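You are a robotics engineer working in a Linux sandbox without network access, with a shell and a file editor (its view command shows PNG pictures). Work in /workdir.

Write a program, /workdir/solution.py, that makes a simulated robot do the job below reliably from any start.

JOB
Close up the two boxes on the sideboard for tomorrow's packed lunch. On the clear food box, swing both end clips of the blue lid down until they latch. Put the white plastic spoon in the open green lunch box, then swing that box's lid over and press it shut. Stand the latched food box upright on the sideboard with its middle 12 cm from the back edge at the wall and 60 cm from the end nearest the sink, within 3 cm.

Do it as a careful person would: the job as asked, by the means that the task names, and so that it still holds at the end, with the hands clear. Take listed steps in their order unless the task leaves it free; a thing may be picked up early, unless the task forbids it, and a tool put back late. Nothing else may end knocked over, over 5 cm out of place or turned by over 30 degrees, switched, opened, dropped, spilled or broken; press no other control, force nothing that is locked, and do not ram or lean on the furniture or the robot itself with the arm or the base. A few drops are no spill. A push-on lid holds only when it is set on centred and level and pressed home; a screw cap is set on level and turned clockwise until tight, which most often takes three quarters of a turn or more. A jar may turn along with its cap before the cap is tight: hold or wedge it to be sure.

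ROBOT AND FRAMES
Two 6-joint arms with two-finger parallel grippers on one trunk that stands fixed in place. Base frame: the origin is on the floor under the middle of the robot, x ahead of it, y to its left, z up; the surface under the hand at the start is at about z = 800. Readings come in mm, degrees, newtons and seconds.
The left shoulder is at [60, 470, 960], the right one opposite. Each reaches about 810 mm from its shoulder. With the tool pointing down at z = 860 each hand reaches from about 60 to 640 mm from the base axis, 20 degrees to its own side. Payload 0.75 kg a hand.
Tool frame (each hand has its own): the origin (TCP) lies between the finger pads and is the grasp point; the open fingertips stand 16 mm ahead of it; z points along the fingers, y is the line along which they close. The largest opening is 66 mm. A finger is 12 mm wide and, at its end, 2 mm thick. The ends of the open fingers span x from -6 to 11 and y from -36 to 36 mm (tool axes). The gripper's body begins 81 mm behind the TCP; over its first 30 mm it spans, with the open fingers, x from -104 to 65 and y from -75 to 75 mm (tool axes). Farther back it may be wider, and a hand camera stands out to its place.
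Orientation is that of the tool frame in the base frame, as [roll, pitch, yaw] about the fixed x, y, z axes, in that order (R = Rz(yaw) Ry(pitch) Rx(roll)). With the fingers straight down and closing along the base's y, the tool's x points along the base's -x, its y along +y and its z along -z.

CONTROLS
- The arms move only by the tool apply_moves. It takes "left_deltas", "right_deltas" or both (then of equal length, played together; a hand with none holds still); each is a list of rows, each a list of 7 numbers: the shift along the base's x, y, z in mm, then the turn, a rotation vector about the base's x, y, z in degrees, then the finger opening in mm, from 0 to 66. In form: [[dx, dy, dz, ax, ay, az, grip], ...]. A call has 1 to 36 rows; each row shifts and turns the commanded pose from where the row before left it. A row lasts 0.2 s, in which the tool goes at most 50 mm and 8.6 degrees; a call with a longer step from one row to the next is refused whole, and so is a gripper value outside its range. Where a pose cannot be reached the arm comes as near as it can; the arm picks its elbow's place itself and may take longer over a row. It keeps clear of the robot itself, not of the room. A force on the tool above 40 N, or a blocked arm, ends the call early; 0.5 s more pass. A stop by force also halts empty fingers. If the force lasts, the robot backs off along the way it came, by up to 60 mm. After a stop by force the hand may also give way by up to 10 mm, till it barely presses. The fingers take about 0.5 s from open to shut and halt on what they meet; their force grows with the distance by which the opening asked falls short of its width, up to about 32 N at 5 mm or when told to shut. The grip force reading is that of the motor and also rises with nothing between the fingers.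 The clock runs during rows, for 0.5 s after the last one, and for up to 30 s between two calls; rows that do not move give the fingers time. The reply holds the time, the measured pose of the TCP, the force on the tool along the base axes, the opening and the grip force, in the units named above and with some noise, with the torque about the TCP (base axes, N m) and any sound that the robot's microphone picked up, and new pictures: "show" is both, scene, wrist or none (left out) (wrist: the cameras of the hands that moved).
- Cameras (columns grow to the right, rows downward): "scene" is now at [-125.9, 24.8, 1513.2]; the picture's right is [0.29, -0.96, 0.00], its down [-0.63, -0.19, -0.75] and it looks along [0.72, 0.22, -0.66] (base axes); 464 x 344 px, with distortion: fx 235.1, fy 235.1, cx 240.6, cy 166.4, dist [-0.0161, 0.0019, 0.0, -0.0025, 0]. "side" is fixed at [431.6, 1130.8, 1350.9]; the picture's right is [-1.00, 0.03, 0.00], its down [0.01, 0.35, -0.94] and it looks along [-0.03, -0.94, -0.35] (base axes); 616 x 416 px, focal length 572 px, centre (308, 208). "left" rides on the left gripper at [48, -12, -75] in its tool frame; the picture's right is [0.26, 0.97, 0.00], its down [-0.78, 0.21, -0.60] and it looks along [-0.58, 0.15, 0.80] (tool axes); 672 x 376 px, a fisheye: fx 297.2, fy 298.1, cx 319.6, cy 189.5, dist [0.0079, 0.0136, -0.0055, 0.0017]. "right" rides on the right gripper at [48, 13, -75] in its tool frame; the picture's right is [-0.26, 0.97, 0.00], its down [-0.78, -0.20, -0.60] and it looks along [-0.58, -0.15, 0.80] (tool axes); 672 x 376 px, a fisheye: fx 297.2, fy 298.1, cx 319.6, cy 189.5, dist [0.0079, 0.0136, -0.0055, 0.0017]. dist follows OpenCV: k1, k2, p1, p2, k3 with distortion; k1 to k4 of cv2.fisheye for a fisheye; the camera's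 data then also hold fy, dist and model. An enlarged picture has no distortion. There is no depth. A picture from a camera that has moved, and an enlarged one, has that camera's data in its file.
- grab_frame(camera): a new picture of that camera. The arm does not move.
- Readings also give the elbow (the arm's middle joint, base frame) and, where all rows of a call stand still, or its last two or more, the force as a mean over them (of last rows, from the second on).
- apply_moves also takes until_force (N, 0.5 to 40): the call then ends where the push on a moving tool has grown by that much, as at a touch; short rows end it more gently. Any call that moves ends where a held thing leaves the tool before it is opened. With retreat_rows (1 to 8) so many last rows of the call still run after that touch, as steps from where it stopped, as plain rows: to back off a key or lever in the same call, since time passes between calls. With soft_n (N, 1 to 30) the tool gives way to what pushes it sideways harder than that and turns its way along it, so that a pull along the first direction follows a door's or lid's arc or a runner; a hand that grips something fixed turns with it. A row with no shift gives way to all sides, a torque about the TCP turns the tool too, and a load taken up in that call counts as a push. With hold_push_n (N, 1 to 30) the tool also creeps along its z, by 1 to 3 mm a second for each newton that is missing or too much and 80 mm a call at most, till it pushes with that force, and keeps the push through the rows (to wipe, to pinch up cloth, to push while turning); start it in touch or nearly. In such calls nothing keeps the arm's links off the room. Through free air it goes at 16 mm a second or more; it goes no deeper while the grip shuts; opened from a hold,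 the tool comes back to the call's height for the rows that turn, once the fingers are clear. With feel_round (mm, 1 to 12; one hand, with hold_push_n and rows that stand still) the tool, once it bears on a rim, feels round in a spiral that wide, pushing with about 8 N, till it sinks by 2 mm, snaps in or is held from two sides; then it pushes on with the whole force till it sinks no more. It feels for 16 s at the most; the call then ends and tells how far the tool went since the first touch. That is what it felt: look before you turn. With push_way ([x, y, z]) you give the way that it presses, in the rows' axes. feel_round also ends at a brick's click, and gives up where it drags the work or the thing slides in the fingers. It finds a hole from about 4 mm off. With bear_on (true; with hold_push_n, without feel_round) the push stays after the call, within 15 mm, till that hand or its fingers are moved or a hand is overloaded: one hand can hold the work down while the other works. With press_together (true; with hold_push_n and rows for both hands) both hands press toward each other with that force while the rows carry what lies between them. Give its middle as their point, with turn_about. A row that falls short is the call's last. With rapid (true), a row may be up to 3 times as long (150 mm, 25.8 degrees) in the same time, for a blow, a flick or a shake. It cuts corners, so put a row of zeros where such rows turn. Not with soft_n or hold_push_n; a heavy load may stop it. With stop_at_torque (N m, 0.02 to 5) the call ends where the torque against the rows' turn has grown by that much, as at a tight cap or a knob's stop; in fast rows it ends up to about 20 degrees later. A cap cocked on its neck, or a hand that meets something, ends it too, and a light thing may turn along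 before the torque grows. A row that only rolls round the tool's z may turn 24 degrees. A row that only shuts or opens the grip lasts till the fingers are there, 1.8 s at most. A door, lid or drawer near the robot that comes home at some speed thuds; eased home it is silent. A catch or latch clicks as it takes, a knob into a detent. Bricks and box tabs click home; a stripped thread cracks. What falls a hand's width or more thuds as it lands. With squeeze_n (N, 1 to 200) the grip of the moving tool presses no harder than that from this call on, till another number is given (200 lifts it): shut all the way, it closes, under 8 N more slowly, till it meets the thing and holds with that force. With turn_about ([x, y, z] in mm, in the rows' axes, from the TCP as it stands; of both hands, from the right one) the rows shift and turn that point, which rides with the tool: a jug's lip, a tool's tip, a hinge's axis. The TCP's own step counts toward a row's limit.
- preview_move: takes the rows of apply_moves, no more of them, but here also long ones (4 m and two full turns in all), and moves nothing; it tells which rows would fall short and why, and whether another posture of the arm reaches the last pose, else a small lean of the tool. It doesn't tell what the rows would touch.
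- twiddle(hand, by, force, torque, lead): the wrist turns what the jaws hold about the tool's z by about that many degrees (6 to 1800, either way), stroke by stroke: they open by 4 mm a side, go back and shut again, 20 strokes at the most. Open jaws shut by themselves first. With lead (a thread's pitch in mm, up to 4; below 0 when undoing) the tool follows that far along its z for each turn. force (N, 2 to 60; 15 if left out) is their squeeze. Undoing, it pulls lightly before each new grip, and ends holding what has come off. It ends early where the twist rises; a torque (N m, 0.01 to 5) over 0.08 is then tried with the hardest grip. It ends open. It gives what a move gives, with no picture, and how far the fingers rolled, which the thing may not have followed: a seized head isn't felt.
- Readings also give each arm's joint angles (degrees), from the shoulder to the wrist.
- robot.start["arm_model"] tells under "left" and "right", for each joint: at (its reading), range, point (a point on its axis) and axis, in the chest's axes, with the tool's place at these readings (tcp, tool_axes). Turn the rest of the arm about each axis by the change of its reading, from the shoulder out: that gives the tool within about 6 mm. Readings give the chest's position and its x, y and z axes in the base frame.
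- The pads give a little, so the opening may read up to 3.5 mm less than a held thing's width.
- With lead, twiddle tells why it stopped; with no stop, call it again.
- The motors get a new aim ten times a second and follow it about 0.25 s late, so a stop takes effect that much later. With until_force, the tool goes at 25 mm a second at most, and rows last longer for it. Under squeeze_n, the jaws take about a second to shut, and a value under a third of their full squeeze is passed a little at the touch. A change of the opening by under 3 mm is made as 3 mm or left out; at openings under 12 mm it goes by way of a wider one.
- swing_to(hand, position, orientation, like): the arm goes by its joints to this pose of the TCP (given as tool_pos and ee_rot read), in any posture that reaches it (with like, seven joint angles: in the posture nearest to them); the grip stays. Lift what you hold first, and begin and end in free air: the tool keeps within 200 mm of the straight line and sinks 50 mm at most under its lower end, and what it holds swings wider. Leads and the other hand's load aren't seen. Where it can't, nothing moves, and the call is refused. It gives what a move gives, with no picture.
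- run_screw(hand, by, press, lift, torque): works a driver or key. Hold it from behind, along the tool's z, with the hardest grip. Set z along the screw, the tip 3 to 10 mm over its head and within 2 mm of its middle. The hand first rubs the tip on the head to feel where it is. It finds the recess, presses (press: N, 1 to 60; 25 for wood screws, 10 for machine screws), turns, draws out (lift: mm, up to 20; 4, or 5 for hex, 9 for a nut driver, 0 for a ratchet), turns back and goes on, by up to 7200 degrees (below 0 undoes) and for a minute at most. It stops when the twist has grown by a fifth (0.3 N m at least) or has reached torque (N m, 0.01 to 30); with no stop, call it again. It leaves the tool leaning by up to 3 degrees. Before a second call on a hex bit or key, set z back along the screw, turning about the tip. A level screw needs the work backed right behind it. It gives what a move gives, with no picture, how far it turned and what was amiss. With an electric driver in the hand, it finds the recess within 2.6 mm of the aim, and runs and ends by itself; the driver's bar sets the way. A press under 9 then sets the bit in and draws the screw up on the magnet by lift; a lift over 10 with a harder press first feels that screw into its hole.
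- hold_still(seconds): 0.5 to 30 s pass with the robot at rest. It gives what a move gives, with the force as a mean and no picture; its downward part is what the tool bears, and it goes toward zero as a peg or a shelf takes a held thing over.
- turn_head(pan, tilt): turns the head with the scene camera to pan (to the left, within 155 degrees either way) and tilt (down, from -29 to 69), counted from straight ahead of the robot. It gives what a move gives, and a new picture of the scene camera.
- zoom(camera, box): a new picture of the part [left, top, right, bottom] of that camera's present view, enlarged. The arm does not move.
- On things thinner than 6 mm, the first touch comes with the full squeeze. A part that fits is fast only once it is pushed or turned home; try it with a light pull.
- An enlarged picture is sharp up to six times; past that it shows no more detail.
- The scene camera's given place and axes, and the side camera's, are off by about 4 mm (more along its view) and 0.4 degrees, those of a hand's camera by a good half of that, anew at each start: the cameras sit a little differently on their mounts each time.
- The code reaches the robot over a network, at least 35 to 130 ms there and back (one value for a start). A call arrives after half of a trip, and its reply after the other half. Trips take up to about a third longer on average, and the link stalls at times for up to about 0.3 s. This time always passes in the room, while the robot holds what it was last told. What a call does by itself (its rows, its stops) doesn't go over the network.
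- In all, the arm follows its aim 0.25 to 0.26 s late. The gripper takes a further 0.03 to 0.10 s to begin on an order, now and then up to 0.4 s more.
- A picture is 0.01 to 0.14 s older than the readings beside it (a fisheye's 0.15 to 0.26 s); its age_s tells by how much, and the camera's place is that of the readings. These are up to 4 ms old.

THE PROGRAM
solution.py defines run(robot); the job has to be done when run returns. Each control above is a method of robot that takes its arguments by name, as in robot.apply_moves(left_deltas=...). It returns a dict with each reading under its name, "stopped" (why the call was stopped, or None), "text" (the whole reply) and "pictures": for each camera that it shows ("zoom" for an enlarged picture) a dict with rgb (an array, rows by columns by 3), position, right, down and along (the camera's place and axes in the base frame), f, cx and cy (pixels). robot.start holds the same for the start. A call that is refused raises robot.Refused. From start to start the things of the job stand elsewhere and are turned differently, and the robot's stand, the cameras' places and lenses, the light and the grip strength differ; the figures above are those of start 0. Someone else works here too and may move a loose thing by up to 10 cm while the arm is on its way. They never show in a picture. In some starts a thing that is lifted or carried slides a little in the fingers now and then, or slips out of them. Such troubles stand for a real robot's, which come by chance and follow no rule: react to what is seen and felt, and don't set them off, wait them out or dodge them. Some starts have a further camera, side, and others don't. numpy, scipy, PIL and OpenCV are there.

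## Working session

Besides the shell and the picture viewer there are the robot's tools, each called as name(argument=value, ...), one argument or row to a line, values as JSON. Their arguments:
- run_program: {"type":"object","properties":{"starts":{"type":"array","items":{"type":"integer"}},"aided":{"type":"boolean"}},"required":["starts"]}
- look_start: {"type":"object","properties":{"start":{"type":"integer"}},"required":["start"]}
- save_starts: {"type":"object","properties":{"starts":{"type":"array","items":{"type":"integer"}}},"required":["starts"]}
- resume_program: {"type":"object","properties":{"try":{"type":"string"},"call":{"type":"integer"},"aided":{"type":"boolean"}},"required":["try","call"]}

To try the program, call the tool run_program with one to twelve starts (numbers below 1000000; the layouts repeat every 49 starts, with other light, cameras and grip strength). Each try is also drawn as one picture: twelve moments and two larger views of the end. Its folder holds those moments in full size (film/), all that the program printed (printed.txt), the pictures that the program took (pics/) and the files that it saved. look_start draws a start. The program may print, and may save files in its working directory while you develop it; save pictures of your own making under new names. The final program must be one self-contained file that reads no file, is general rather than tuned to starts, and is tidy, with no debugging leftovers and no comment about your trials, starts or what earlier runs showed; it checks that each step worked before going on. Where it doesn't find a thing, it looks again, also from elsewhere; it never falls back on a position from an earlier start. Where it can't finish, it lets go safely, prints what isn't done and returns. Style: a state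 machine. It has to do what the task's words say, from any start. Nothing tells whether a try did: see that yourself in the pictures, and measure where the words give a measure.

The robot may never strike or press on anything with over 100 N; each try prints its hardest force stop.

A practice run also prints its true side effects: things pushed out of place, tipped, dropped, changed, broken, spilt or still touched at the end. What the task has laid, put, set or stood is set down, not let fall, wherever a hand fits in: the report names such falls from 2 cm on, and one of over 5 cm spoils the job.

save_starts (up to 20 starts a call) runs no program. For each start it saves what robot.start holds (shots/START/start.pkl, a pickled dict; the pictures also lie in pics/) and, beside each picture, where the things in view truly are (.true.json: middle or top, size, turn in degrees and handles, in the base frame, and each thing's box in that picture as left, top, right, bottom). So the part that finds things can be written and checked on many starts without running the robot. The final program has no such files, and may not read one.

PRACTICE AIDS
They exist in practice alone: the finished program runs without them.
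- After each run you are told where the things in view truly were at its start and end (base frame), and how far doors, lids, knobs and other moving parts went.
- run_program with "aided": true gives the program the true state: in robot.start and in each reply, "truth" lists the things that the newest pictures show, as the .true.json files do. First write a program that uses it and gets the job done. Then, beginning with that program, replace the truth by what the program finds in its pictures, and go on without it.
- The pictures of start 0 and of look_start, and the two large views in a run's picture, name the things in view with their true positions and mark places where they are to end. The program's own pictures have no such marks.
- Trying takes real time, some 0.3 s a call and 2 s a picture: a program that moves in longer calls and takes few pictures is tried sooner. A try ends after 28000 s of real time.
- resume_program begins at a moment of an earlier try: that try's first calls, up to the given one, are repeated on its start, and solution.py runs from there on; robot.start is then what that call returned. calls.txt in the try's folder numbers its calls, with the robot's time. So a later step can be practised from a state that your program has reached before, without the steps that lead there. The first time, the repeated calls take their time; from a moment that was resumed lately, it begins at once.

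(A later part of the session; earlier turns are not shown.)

```bash
cd /workdir && sed -n 1,560p solution.py
```

```text
"""Latch the food box, pack the spoon, shut the lunch box and stand the food box in its place.

Lengths are in mm and angles in degrees, in the robot's base frame unless said otherwise.
"""
import re
from collections import Counter
from contextlib import suppress
from copy import copy
from dataclasses import dataclass, field
from itertools import product

import cv2
import numpy as np
from scipy.ndimage import binary_fill_holes, distance_transform_edt, map_coordinates
from scipy.optimize import least_squares
from scipy.spatial.transform import Rotation

TOP = 800.0                                 # height of the sideboard
FROM_WALL, FROM_SINK_END = 120.0, 600.0     # where the food box is to stand
UP = np.array([0.0, 0.0, 1.0])


class Retry(Exception):
    """A step has not worked; the things are to be looked at again."""


# ---------------------------------------------------------------- geometry and kinematics

def unit(v):
    return v / np.linalg.norm(v, axis=-1, keepdims=True)


def wrap(angle):
    return (angle + 180) % 360 - 180


def turn(axis, angle):
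    """Rotation matrices about x (0), y (1) or z (2)."""
    a = np.radians(np.asarray(angle, float))
    i, j = (axis + 1) % 3, (axis + 2) % 3
    R = np.zeros(a.shape + (3, 3))
    R[..., axis, axis] = 1
    R[..., i, i] = R[..., j, j] = np.cos(a)
    R[..., j, i] = np.sin(a)
    R[..., i, j] = -np.sin(a)
    return R


def from_vector(v):
    return Rotation.from_rotvec(np.radians(v)).as_matrix()


def to_vector(R):
    return np.degrees(Rotation.from_matrix(R).as_rotvec())


def transposed(R):
    return np.swapaxes(R, -1, -2)


def turned(R, v):
    return (R @ np.asarray(v, float)[..., None])[..., 0]


def xyz(x, y, z):
    return np.stack(np.broadcast_arrays(x, y, z), -1).astype(float)


def grid(*values):
    """All combinations of the values, one array for each kind."""
    return np.array(list(product(*values)), float).T


def pointing(azimuth, tilt, roll=0.0):
    """The tool pointing down, its tip swung out by tilt toward azimuth; at roll 0 the camera hangs below."""
    return turn(2, azimuth) @ turn(1, 180 - np.asarray(tilt)) @ turn(2, roll)


SHOULDER = {"left": np.array([60.0, 470.0, 960.0]), "right": np.array([60.0, -470.0, 960.0])}
UPPER_ARM, FOREARM, HAND = 305.85, 300.0, 199.7
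REACH = 602.0       # the farthest that a wrist is sent from its shoulder
# Joints: base, upper arm from the vertical, elbow, forearm roll, wrist bend, tool roll.
# The limits keep off the stretched elbow and the straight wrist.
JOINT_LOW = np.array([-120.0, -60, 17, -115, 17, -170])
JOINT_HIGH = np.array([120.0, 80, 150, 115, 120, 170])
JOINT_PLAY = np.array([0.17, 0.85, 0.46, 0.2, 0.2, 0.2])     # how far friction lets each joint trail


def forward(hand, q):
    """Elbow, wrist, TCP and tool axes for joint angles."""
    upper = turn(2, q[..., 0]) @ turn(1, q[..., 1])
    fore = upper @ turn(1, q[..., 2])
    R = fore @ turn(2, q[..., 3]) @ turn(1, q[..., 4]) @ turn(2, q[..., 5])
    elbow = SHOULDER[hand] + UPPER_ARM * upper[..., 2]
    wrist = elbow + FOREARM * fore[..., 2]
    return elbow, wrist, wrist + HAND * R[..., 2], R


def inverse(hand, p, R):
    """Joint angles for tool poses; a pose out of reach gives a straight elbow."""
    w = p - HAND * R[..., 2] - SHOULDER[hand]
    out, span = np.hypot(w[..., 0], w[..., 1]), np.linalg.norm(w, axis=-1)
    elbow = np.arccos(np.clip((span ** 2 - UPPER_ARM ** 2 - FOREARM ** 2) / (2 * UPPER_ARM * FOREARM), -1, 1))
    lean = np.arctan2(out, w[..., 2]) - np.arctan2(FOREARM * np.sin(elbow), UPPER_ARM + FOREARM * np.cos(elbow))
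    base = np.arctan2(w[..., 1], w[..., 0])
    M = transposed(turn(2, np.degrees(base)) @ turn(1, np.degrees(lean + elbow))) @ R
    wrist = (np.arctan2(M[..., 1, 2], M[..., 0, 2]), np.arccos(np.clip(M[..., 2, 2], -1, 1)),
             np.arctan2(M[..., 2, 1], -M[..., 2, 0]))
    return np.degrees(np.stack([base, lean, elbow, *wrist], -1))


def joint_slack(q):
    """Degrees left to the nearest joint limit."""
    return np.minimum(q - JOINT_LOW, JOINT_HIGH - q).min(-1)


# ---------------------------------------------------------------- shapes

def block(xs, ys, zs):
    return grid(xs, ys, zs).T


def ring(half_x, half_y, radius, z):
    """Points round a level rectangle with rounded corners."""
    a = np.radians(np.concatenate([np.linspace(0, 90, 6) + k for k in (0, 90, 180, 270)]))
    sx, sy = np.repeat([1, -1, -1, 1], 6), np.repeat([1, 1, -1, -1], 6)
    return xyz(sx * (half_x - radius) + radius * np.cos(a), sy * (half_y - radius) + radius * np.sin(a), z)


def slab_distance(points, half_x, half_y, radius, low, high):
    """Signed distance to an upright box with rounded corners."""
    flat = np.abs(points[..., :2]) - [half_x - radius, half_y - radius]
    side = np.linalg.norm(np.maximum(flat, 0), axis=-1) + np.minimum(flat.max(-1), 0) - radius
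    level = np.maximum(low - points[..., 2], points[..., 2] - high)
    return np.hypot(np.maximum(side, 0), np.maximum(level, 0)) + np.minimum(np.maximum(side, level), 0)


def hand_parts(gap):
    """Convex parts of a gripper in its tool frame: fingers and their slides first, then the body."""
    finger = np.vstack([block((-3, 9), (0, 2.5), (16,)), block((-18, 26), (0, 22), (-44,))]) + [0, gap / 2, 0]
    slide = block((-21, 30), (0, 25), (-84, -45)) + [0, gap / 2, 0]
    return [finger, finger * [1, -1, 1], slide, slide * [1, -1, 1],
            block((-22, 32), (-75, 75), (-108, -81)), block((-108, -56), (-23, 23), (-140, -82)),
            block((36, 65), (-22, 22), (-98, -72)), block((-30, 30), (-30, 30), (-200, -108))]


def hand_points(gap):
    """Points over the gripper's surface; each part is a frustum on four lower and four upper corners."""
    points = []
    for part in hand_parts(gap):
        corners = part[np.lexsort((part[:, 1], part[:, 0], part[:, 2]))].reshape(2, 2, 2, 3)
        counts = np.ceil(np.ptp(part, axis=0)[[2, 0, 1]] / (11 if part[:, 2].max() > 0 else 24)).astype(int)
        t = grid(*(np.linspace(0, 1, n + 1) for n in counts)).T
        t = t[((t == 0) | (t == 1)).any(1)]
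        weights = np.stack([1 - t, t], -1)
        points.append(np.einsum("ni,nj,nk,ijkd->nd", weights[:, 0], weights[:, 1], weights[:, 2], corners))
    return np.vstack(points)


def arm_parts(arm):
    """Convex parts of a whole arm as it stands, the fingers first."""
    elbow, wrist = forward(arm.name, arm.q)[:2]
    bulk = block((-42, 42), (-42, 42), (-42, 55))
    links = [np.vstack([a + bulk, b + bulk]) for a, b in ((wrist, elbow), (elbow, SHOULDER[arm.name]))]
    return [part @ arm.R.T + arm.p for part in hand_parts(arm.gap)] + links


class Thing:
    """A thing on the sideboard; its state is x, y, yaw and the angles of its hinges."""

    def __init__(self, state):
        self.state = np.array(state, float)
        self.origin = np.array([*self.state[:2], TOP])
        self.yaw, self.angles = self.state[2], self.state[3:]
        self.R = turn(2, self.yaw)

    def world(self, points):
        return np.asarray(points, float) @ self.R.T + self.origin

    def local(self, points):
        return (points - self.origin) @ self.R

    def parts(self):
        return [self.world(part) for part in self.shape()]

    def moved(self, place, swivel=0.0):
        return type(self)([*place[:2], self.yaw + swivel, *self.angles])

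    def bulk(self):
        """Points along a box's edges and round its foot."""
        edges = np.vstack([np.linspace(part, np.roll(part, 1, 0), 4).reshape(-1, 3) for part in self.parts()])
        return np.vstack([edges, self.world(self.FOOT)])


class FoodBox(Thing):
    """Its x runs from clip to clip; the outline that is looked for is that of the blue lid."""

    name = "food box"
    guesses = [(yaw, a, a) for yaw in range(0, 180, 15) for a in (100, 0)]
    limits, least_overlap = (0, 100), 0.88
    HINGE, CLIP, LID_TOP = np.array([86.5, 0, 63]), 22.5, 68.0
    LID = np.vstack([ring(84.5, 49, 27.5, 50.8), ring(84.5, 49, 27.5, 65.5), ring(81.5, 46, 24.5, LID_TOP)])
    FOOT = ring(78, 43, 24, 5)

    def shape(self):
        flap, hook = block((-1, 1), (-25.5, 25.5), (-self.CLIP, 1)), block((-7, 0), (-21, 21), (-19, -17))
        return [self.LID] + [(part @ turn(1, -angle).T + self.HINGE) * [end, 1, 1]
                             for end, angle in zip((-1, 1), self.angles) for part in (flap, hook)]

    def spots(self):
        """Where fingertips may bear to slide the box."""
        return block((0,), range(-24, 25, 12), (self.LID_TOP,))

    def distance(self, points):
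        local = self.local(points)
        reach = self.HINGE[0] + self.CLIP * np.sin(np.radians(min(self.angles.max(), 90)))
        return np.minimum(slab_distance(local, 85, 50, 28, 0, 68), slab_distance(local, reach, 25, 1, 50, 67))

    @staticmethod
    def mask(rgb):
        return colour_mask(rgb, 2)


class LunchBox(Thing):
    """Its x runs along the hinge, which lies on its +y side."""

    name = "lunch box"
    guesses = [(yaw, a) for yaw in range(0, 360, 15) for a in (105, 70, 0)]
    limits, least_overlap = (0, 105), 0.88
    HINGE, RIM, LID_TOP = np.array([0, 72.0, 43]), 43.0, 71.5
    LID_DOWN = 1.0      # a lid that is well past the upright falls to this angle
    FOOT = ring(98.7, 62.9, 24, 5)
    TRAY = np.vstack([ring(105, 69, 24, RIM), FOOT, ring(95.7, 59.9, 21, 0)])
    LID = np.vstack([ring(105, 69, 24, RIM), ring(101.9, 65.8, 24, 66.2), ring(92, 56, 14, LID_TOP)])
    TAB = block((-27, 27), (-74, -67), (46, 52))
    KNUCKLE = block((-75, 75), (64, 77), (40, 47))

    def swung(self, points, angle):
        """Points of the shut lid, carried along to where it is open by an angle."""
        return turned(turn(0, -np.asarray(angle)), points - self.HINGE) + self.HINGE

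    def shape(self):
        return [self.TRAY, self.KNUCKLE, self.swung(self.LID, self.angles[0]), self.swung(self.TAB, self.angles[0])]

    def spots(self):
        """Where fingertips may bear to slide the box: on its floor while it is open, else on its lid."""
        if self.angles[0] > 15:
            return block((-40, 0, 40), range(-36, 37, 12), (4,))
        return block((-40, 0, 40), (-30, 0, 30), (self.LID_TOP,))

    @staticmethod
    def outside(local):
        """How far points lie outside the tray's inner walls, seen from above."""
        return slab_distance(local, 98, 62, 22, -500, 500)

    def near_walls(self, eye):
        """The parts of the tray's wall that stand between an eye and its floor."""
        rim = self.world(ring(101, 65, 22, self.RIM))
        return [np.array([a, b, a - self.RIM * UP, b - self.RIM * UP]) for a, b in zip(rim, np.roll(rim, -1, 0))
                if np.cross(b - a, eye - a)[2] < 0]

    def contains(self, spoon):
        return self.outside(self.local(np.vstack(spoon.parts()))).max() < 8

    def tray_distance(self, points):
        local = self.local(points)
        return np.maximum(slab_distance(local, 105, 69, 24, 0, self.RIM), -self.outside(local))

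    def lid_distance(self, points, angle):
        local = (self.local(points) - self.HINGE) @ turn(0, -angle) + self.HINGE
        shell = np.maximum(slab_distance(local, 101, 65, 20, 46, 68) - 3, -slab_distance(local, 101, 65, 22, -500, 68))
        return np.minimum(shell, slab_distance(local + [0, 70, 0], 27, 4, 1, 43, 52))

    def distance(self, points):
        return np.minimum(self.tray_distance(points), self.lid_distance(points, self.angles[0]))

    @staticmethod
    def mask(rgb):
        return colour_mask(rgb, 1)


class Spoon(Thing):
    """Its x runs from the handle to the bowl."""

    name = "spoon"
    guesses = [(yaw,) for yaw in range(0, 360, 8)]
    limits, least_overlap = (0, 0), 0.72
    ROUND = np.radians(np.arange(0, 360, 20))
    BOWL = np.vstack([xyz(52 + 27.5 * np.cos(ROUND), 17.2 * np.sin(ROUND), 9.5 + np.cos(ROUND)), xyz(52, [-6, 6], 1)])
    WAIST = block((-20,), (-4.7, 4.7), (6, 8))
    HANDLE = np.vstack([block((-78.5,), (-3, 3), (0, 2)), block((-73,), (-6.8, 6.8), (0, 2)), WAIST])
    NECK = np.vstack([WAIST, block((29,), (-3, 3), (9.5, 11.5))])

    def shape(self):
        return [self.BOWL, self.HANDLE, self.NECK]

    def distance(self, points):
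        return slab_distance(self.local(points), 79, 14, 12, 0, 12)

    @staticmethod
    def mask(rgb):
        return white_mask(rgb)


# ---------------------------------------------------------------- pictures

def colour_cast(rgb):
    """The commonest nearly grey colour of a picture, which is that of walls, floor and grippers."""
    pixels = cv2.blur(rgb.astype(np.float32), (5, 5))[::4, ::4].reshape(-1, 3)
    pixels = pixels[(pixels.min(1) > 15) & (pixels.max(1) < 245)]
    tints, cast = np.log(pixels / pixels[:, 1:2]), np.array([-0.05, 0, 0])
    for within in (0.2, 0.15, 0.1, 0.08):
        cast = np.median(np.vstack([cast, tints[np.abs(tints - cast).max(1) < within]]), 0)
    return np.exp(cast)


class Camera:
    """A picture, freed of its colour cast, with its camera model."""

    def __init__(self, picture, cast=None):
        self.cast = colour_cast(picture["rgb"]) if cast is None else cast
        self.rgb = np.minimum(picture["rgb"] / self.cast, 255).astype(np.uint8)
        self.position = np.array(picture["position"], float)
        u, _, v = np.linalg.svd(np.array([picture["right"], picture["down"], picture["along"]], float))
        self.axes = u @ v
        self.focal = np.array([picture["f"], picture.get("fy", picture["f"])], float)
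        self.centre = np.array([picture["cx"], picture["cy"]], float)
        self.dist = np.array(picture.get("dist", [0.0] * 5), float)
        self.fisheye = picture.get("model") == "fisheye"

    def corrected(self, about, error):
        """This picture as taken by a hand that stands off its reading by a shift and a turn."""
        camera, R = copy(self), from_vector(error[3:])
        camera.position, camera.axes = about + error[:3] + R @ (self.position - about), self.axes @ R.T
        return camera

    def project(self, points):
        x, y, z = np.moveaxis((points - self.position) @ self.axes.T, -1, 0)
        if self.fisheye:
            r = np.maximum(np.hypot(x, y), 1e-9)
            angle = np.arctan2(r, z)
            gain = angle * np.polyval([*self.dist[3::-1], 1], np.minimum(angle, 1.4) ** 2) / r
            u, v = x * gain, y * gain
        else:
            k1, k2, p1, p2, k3 = self.dist
            a, b = np.clip(x / np.maximum(z, 1), -3, 3), np.clip(y / np.maximum(z, 1), -3, 3)
            r2 = np.minimum(a * a + b * b, 2.5)
            gain = 1 + r2 * (k1 + r2 * (k2 + r2 * k3))
            u = a * gain + 2 * p1 * a * b + p2 * (r2 + 2 * a * a)
            v = b * gain + 2 * p2 * a * b + p1 * (r2 + 2 * b * b)
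        return np.stack([u, v], -1) * self.focal + self.centre

    def on_plane(self, pixels, height):
        """Where the rays through some pixels meet a level plane."""
        flat = ((np.asarray(pixels, float) - self.centre) / self.focal).reshape(-1, 1, 2)
        undistort = cv2.fisheye.undistortPoints if self.fisheye else cv2.undistortPoints
        rays = xyz(*undistort(flat, np.eye(3), self.dist).reshape(-1, 2).T, 1) @ self.axes
        return self.position + rays * ((height - self.position[2]) / np.minimum(rays[:, 2:], -1e-3))

    def sample(self, image, points):
        pixels = self.project(points)
        return map_coordinates(image, [pixels[..., 1] - 0.5, pixels[..., 0] - 0.5], order=1)


HAND_SPREAD = np.array([8.0, 8, 8, 3, 3, 3])       # how far a hand tends to stand off its reading, as shift and turn


def smooth(rgb):
    return cv2.GaussianBlur(rgb.astype(np.float32), (0, 0), 0.8)


def grown(mask, pixels):
    return cv2.dilate(mask.astype(np.uint8), np.ones((2 * pixels + 1,) * 2, np.uint8)) > 0


def colour_mask(rgb, channel):
    image = smooth(rgb)
    return (image[..., channel] - np.delete(image, channel, 2).max(2)) / (image[..., channel] + 25) > 0.11


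def white_mask(rgb):
    """What is much whiter than its surroundings and than the wood, and not broad."""
    image, reach = smooth(rgb), rgb.shape[1] // 8
    white, red = image.min(2), image[..., 0]
    wood = np.median(np.r_[0, white[(0.88 * red > image[..., 2] + 3) & (red > image[..., 1])]])
    padded = np.pad(np.maximum(white, wood), reach, constant_values=wood).astype(np.uint8)
    ground = cv2.medianBlur(padded, 2 * reach + 1)[reach:-reach, reach:-reach].astype(np.float32)
    peak = cv2.dilate(white, np.ones((7, 7), np.uint8))
    return (white > 1.35 * ground + 10) & (white > 0.5 * (ground + peak))


def patches(mask, least):
    count, labels, stats, _ = cv2.connectedComponentsWithStats(mask.astype(np.uint8))
    return [labels == k for k in range(1, count) if stats[k, cv2.CC_STAT_AREA] >= least]


def outline(parts, eye):
    """The edge of a union of convex parts seen from an eye, as weights on their stacked corners."""
    corners = np.vstack(parts)
    ahead = unit(corners.mean(0) - eye)
    side = unit(np.cross(ahead, [0.3, 0.2, 1]))
    seen = (corners - eye) @ np.array([side, np.cross(ahead, side), ahead]).T
    flat = (1000 * seen[:, :2] / np.maximum(seen[:, 2:], 1)).astype(np.float32)
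    firsts = np.cumsum([0] + [len(part) for part in parts])
    hulls = [a + cv2.convexHull(flat[a:b], returnPoints=False).ravel() for a, b in zip(firsts, firsts[1:])]
    single, loops, bare = np.eye(len(corners)), [], []
    for hull in hulls:
        loops.append(np.vstack([np.linspace(single[i], single[j], int(np.linalg.norm(corners[i] - corners[j]) / 4) + 1,
                                            endpoint=False) for i, j in zip(hull, np.roll(hull, -1))]))
        at = loops[-1] @ corners - eye
        at = 1000 * at @ np.array([side, np.cross(ahead, side)]).T / np.maximum(at @ ahead, 1)[:, None]
        free = np.ones(len(at), bool)
        for other in hulls:
            if other is not hull and len(other) > 2:
                edges = unit(flat[np.roll(other, -1)] - flat[other] + 1e-6)
                offsets = at[:, None] - flat[other]
                free &= (edges[:, 0] * offsets[..., 1] - edges[:, 1] * offsets[..., 0]).min(1) < 0.3
        bare.append(loops[-1][free])
    return np.vstack(bare)


def silhouette(parts, camera):
    image = np.zeros(camera.rgb.shape[:2], np.uint8)
    for part in parts:
        if camera.fisheye:
            part = np.linspace(part[:, None], part[None], 5).reshape(-1, 3)
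        part = part[(part - camera.position) @ camera.axes[2] > 4]
        if len(part) > 2:
            hull = cv2.convexHull(np.round(8 * (camera.project(part) - 0.5)).astype(np.int32))
            cv2.fillConvexPoly(image, hull, 1, shift=3)
    return image > 0


class Sight:
    """A thing's colour mask in one picture, less what stands in front of it, for fitting an outline."""

    def __init__(self, camera, mask, blockers=()):
        self.camera = camera
        self.hidden = grown(silhouette(blockers, camera), 9)
        self.hidden[:3] = self.hidden[-3:] = self.hidden[:, :3] = self.hidden[:, -3:] = True
        if camera.fisheye:
            rows, columns = np.indices(mask.shape)
            self.hidden |= np.hypot(columns - camera.centre[0], rows - camera.centre[1]) > 1.06 * camera.focal[0]
        self.mask = binary_fill_holes(mask)
        edge = self.mask & grown(~self.mask, 1) & ~self.hidden
        depth = cv2.distanceTransform((~edge).astype(np.uint8), cv2.DIST_L2, 5).astype(float)
        self.distance = np.clip(np.where(self.mask, -depth, depth) - 0.5, -200, 200)

    def visible(self, points):
        return self.camera.sample((~self.hidden).astype(np.float32), points) > 0.99

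    def match(self, parts):
        """Overlap of a model with the mask, from 0 to 1, and the share of the model that is in view."""
        model = silhouette(parts, self.camera)
        shown = model & ~self.hidden
        near = grown(model, int(0.12 * np.sqrt(model.sum())) + 2) & self.mask & ~self.hidden
        edge = outline(parts, self.camera.position) @ np.vstack(parts)
        return (shown & near).sum() / max((shown | near).sum(), 1), self.visible(edge).mean()

    def fit(self, model, start, spread, offset=0.0):
        """The values near start, within about their spread, for which model(values) best fits the mask."""
        values = start + offset * spread
        for scale in (20, 10, 5, 2.5, 1.5, 1.5):
            parts = model(values)
            weights = outline(parts, self.camera.position)
            weights = weights[self.visible(weights @ np.vstack(parts))]

            def misfit(trial):
                pixels = self.camera.project(weights @ np.vstack(model(trial))) - 0.5
                off = map_coordinates(self.distance, pixels.T[::-1], order=1, mode="nearest")
                return np.r_[np.sign(off) * scale * np.sqrt(np.log1p((off / scale) ** 2)), 5 * (trial - start) / spread]

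            steps = np.diag(np.minimum(spread, 10) / 50)
            values = least_squares(misfit, values, max_nfev=10, xtol=1e-4, ftol=1e-3, jac=lambda at: np.array(
                [(misfit(at + d) - misfit(at - d)) / (2 * d.max()) for d in steps]).T).x
        return values

    def best_fit(self, model, start, spread):
        """A fit and its overlap; while that is poor, the search sets out anew from beside the start."""
        best = (start, -1.0)
        for offset in [0.0, *np.random.default_rng(0).normal(0, 0.7, (6, len(start)))]:
            if best[1] < 0.91:
                values = self.fit(model, start, spread, offset)
                overlap = self.match(model(values))[0]
                best = (values, overlap) if overlap > best[1] + 0.02 else best
        return best


class Eye:
    """A hand's camera in its tool frame, for telling beforehand what it would see."""

    def __init__(self, camera, arm):
        self.camera = copy(camera)
        self.camera.position, self.camera.axes = (camera.position - arm.p) @ arm.R, camera.axes @ arm.R
        self.sights = {}

    def doubt(self, thing, pose, gap):
        """By about how many mm the TCP's place stays uncertain after a look at a thing from a pose."""
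        if gap not in self.sights:
            self.sights[gap] = Sight(self.camera, np.zeros(self.camera.rgb.shape[:2], bool), hand_parts(gap)[:4])
        parts = [(part - pose[0]) @ pose[1] for part in thing.parts()]
        edge = outline(parts, self.camera.position) @ np.vstack(parts)
        along = np.roll(edge, -1, 0) - edge
        across = unit(np.cross(edge - self.camera.position, along) + 1e-9)
        used = self.sights[gap].visible(edge) & (np.linalg.norm(along, axis=1) < 5)
        rows = np.c_[across, np.radians(np.cross(edge, across))][used]
        return np.sqrt(np.trace(np.linalg.inv(rows.T @ rows / 10 + np.diag(HAND_SPREAD ** -2))[:3, :3]))


def fitted(thing, sight, free=None):
    """A thing as it best fits a sight; with free, only so many of its state's first values may change."""
    kind, start = type(thing), thing.state[:free]
    kept, spread = thing.state[len(start):], np.array([150.0, 150, 100, 50, 50])[:len(start)]
    state = np.r_[sight.fit(lambda values: kind(np.r_[values, kept]).parts(), start, spread), kept]
    return kind(np.r_[state[:3], np.clip(state[3:], *kind.limits)])


def search(kind, camera, blockers=(), yaw=None):
    """Poses in which a thing may lie in a picture, the likeliest first; given a yaw, only those near it."""
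    mask, found = kind.mask(camera.rgb), []
    sight = Sight(camera, mask, blockers)
    height = TOP + np.vstack(kind([0, 0, *kind.guesses[-1]]).shape())[:, 2].mean()
    for patch in patches(mask & ~sight.hidden, 25):
        spots = camera.on_plane(np.argwhere(patch)[:, ::-1] + 0.5, height)
        middle, trials = spots.mean(0), []
        if not (150 < middle[0] < 950 and abs(middle[1]) < 750 and 60 < np.ptp(spots, axis=0).max() < 600):
            continue
        for guess in kind.guesses:
            if yaw is not None and abs(wrap(guess[0] - yaw)) > 60:
                continue
            thing = kind([*middle[:2], *guess])
            for _ in range(2):
                pixels = np.argwhere(silhouette(thing.parts(), camera) & ~sight.hidden)[:, ::-1] + 0.5
                if len(pixels):
                    thing = kind([*(thing.origin + middle - camera.on_plane(pixels, height).mean(0))[:2], *guess])
            model = silhouette(thing.parts(), camera) & ~sight.hidden
            trials.append(((model & patch).sum() / (model | patch).sum(), thing))
        trials.sort(key=lambda trial: -trial[0])
        found += [fitted(thing, sight) for overlap, thing in trials[:4] if overlap > 0.35]
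    return sorted(found, key=lambda thing: -sight.match(thing.parts())[0])


def wood_mask(camera, things):
    """Where a picture has the sideboard's reddish colour, which is sampled round the things on it."""
    image = smooth(camera.rgb)
    redness = (image[..., 0] - image[..., 1]) / (image[..., 0] + image[..., 1] + 8)
    around = xyz(*grid(range(-150, 151, 15), range(-150, 151, 15)), 0)
    samples = np.array([camera.sample(redness, thing.origin + around) for thing in things])
    wood = np.median(samples[samples != 0])
    return redness > 0.4 * wood + 0.6 * np.median(redness[redness < wood - 0.04])


def commonest(values):
    """The middle of the densest 10 mm of some values, and how many lie there."""
    near = np.abs(values[:, None] - values) < 5
    best = near[near.sum(1).argmax()]
    return values[best].mean(), best.sum()


class Room(Thing):
```

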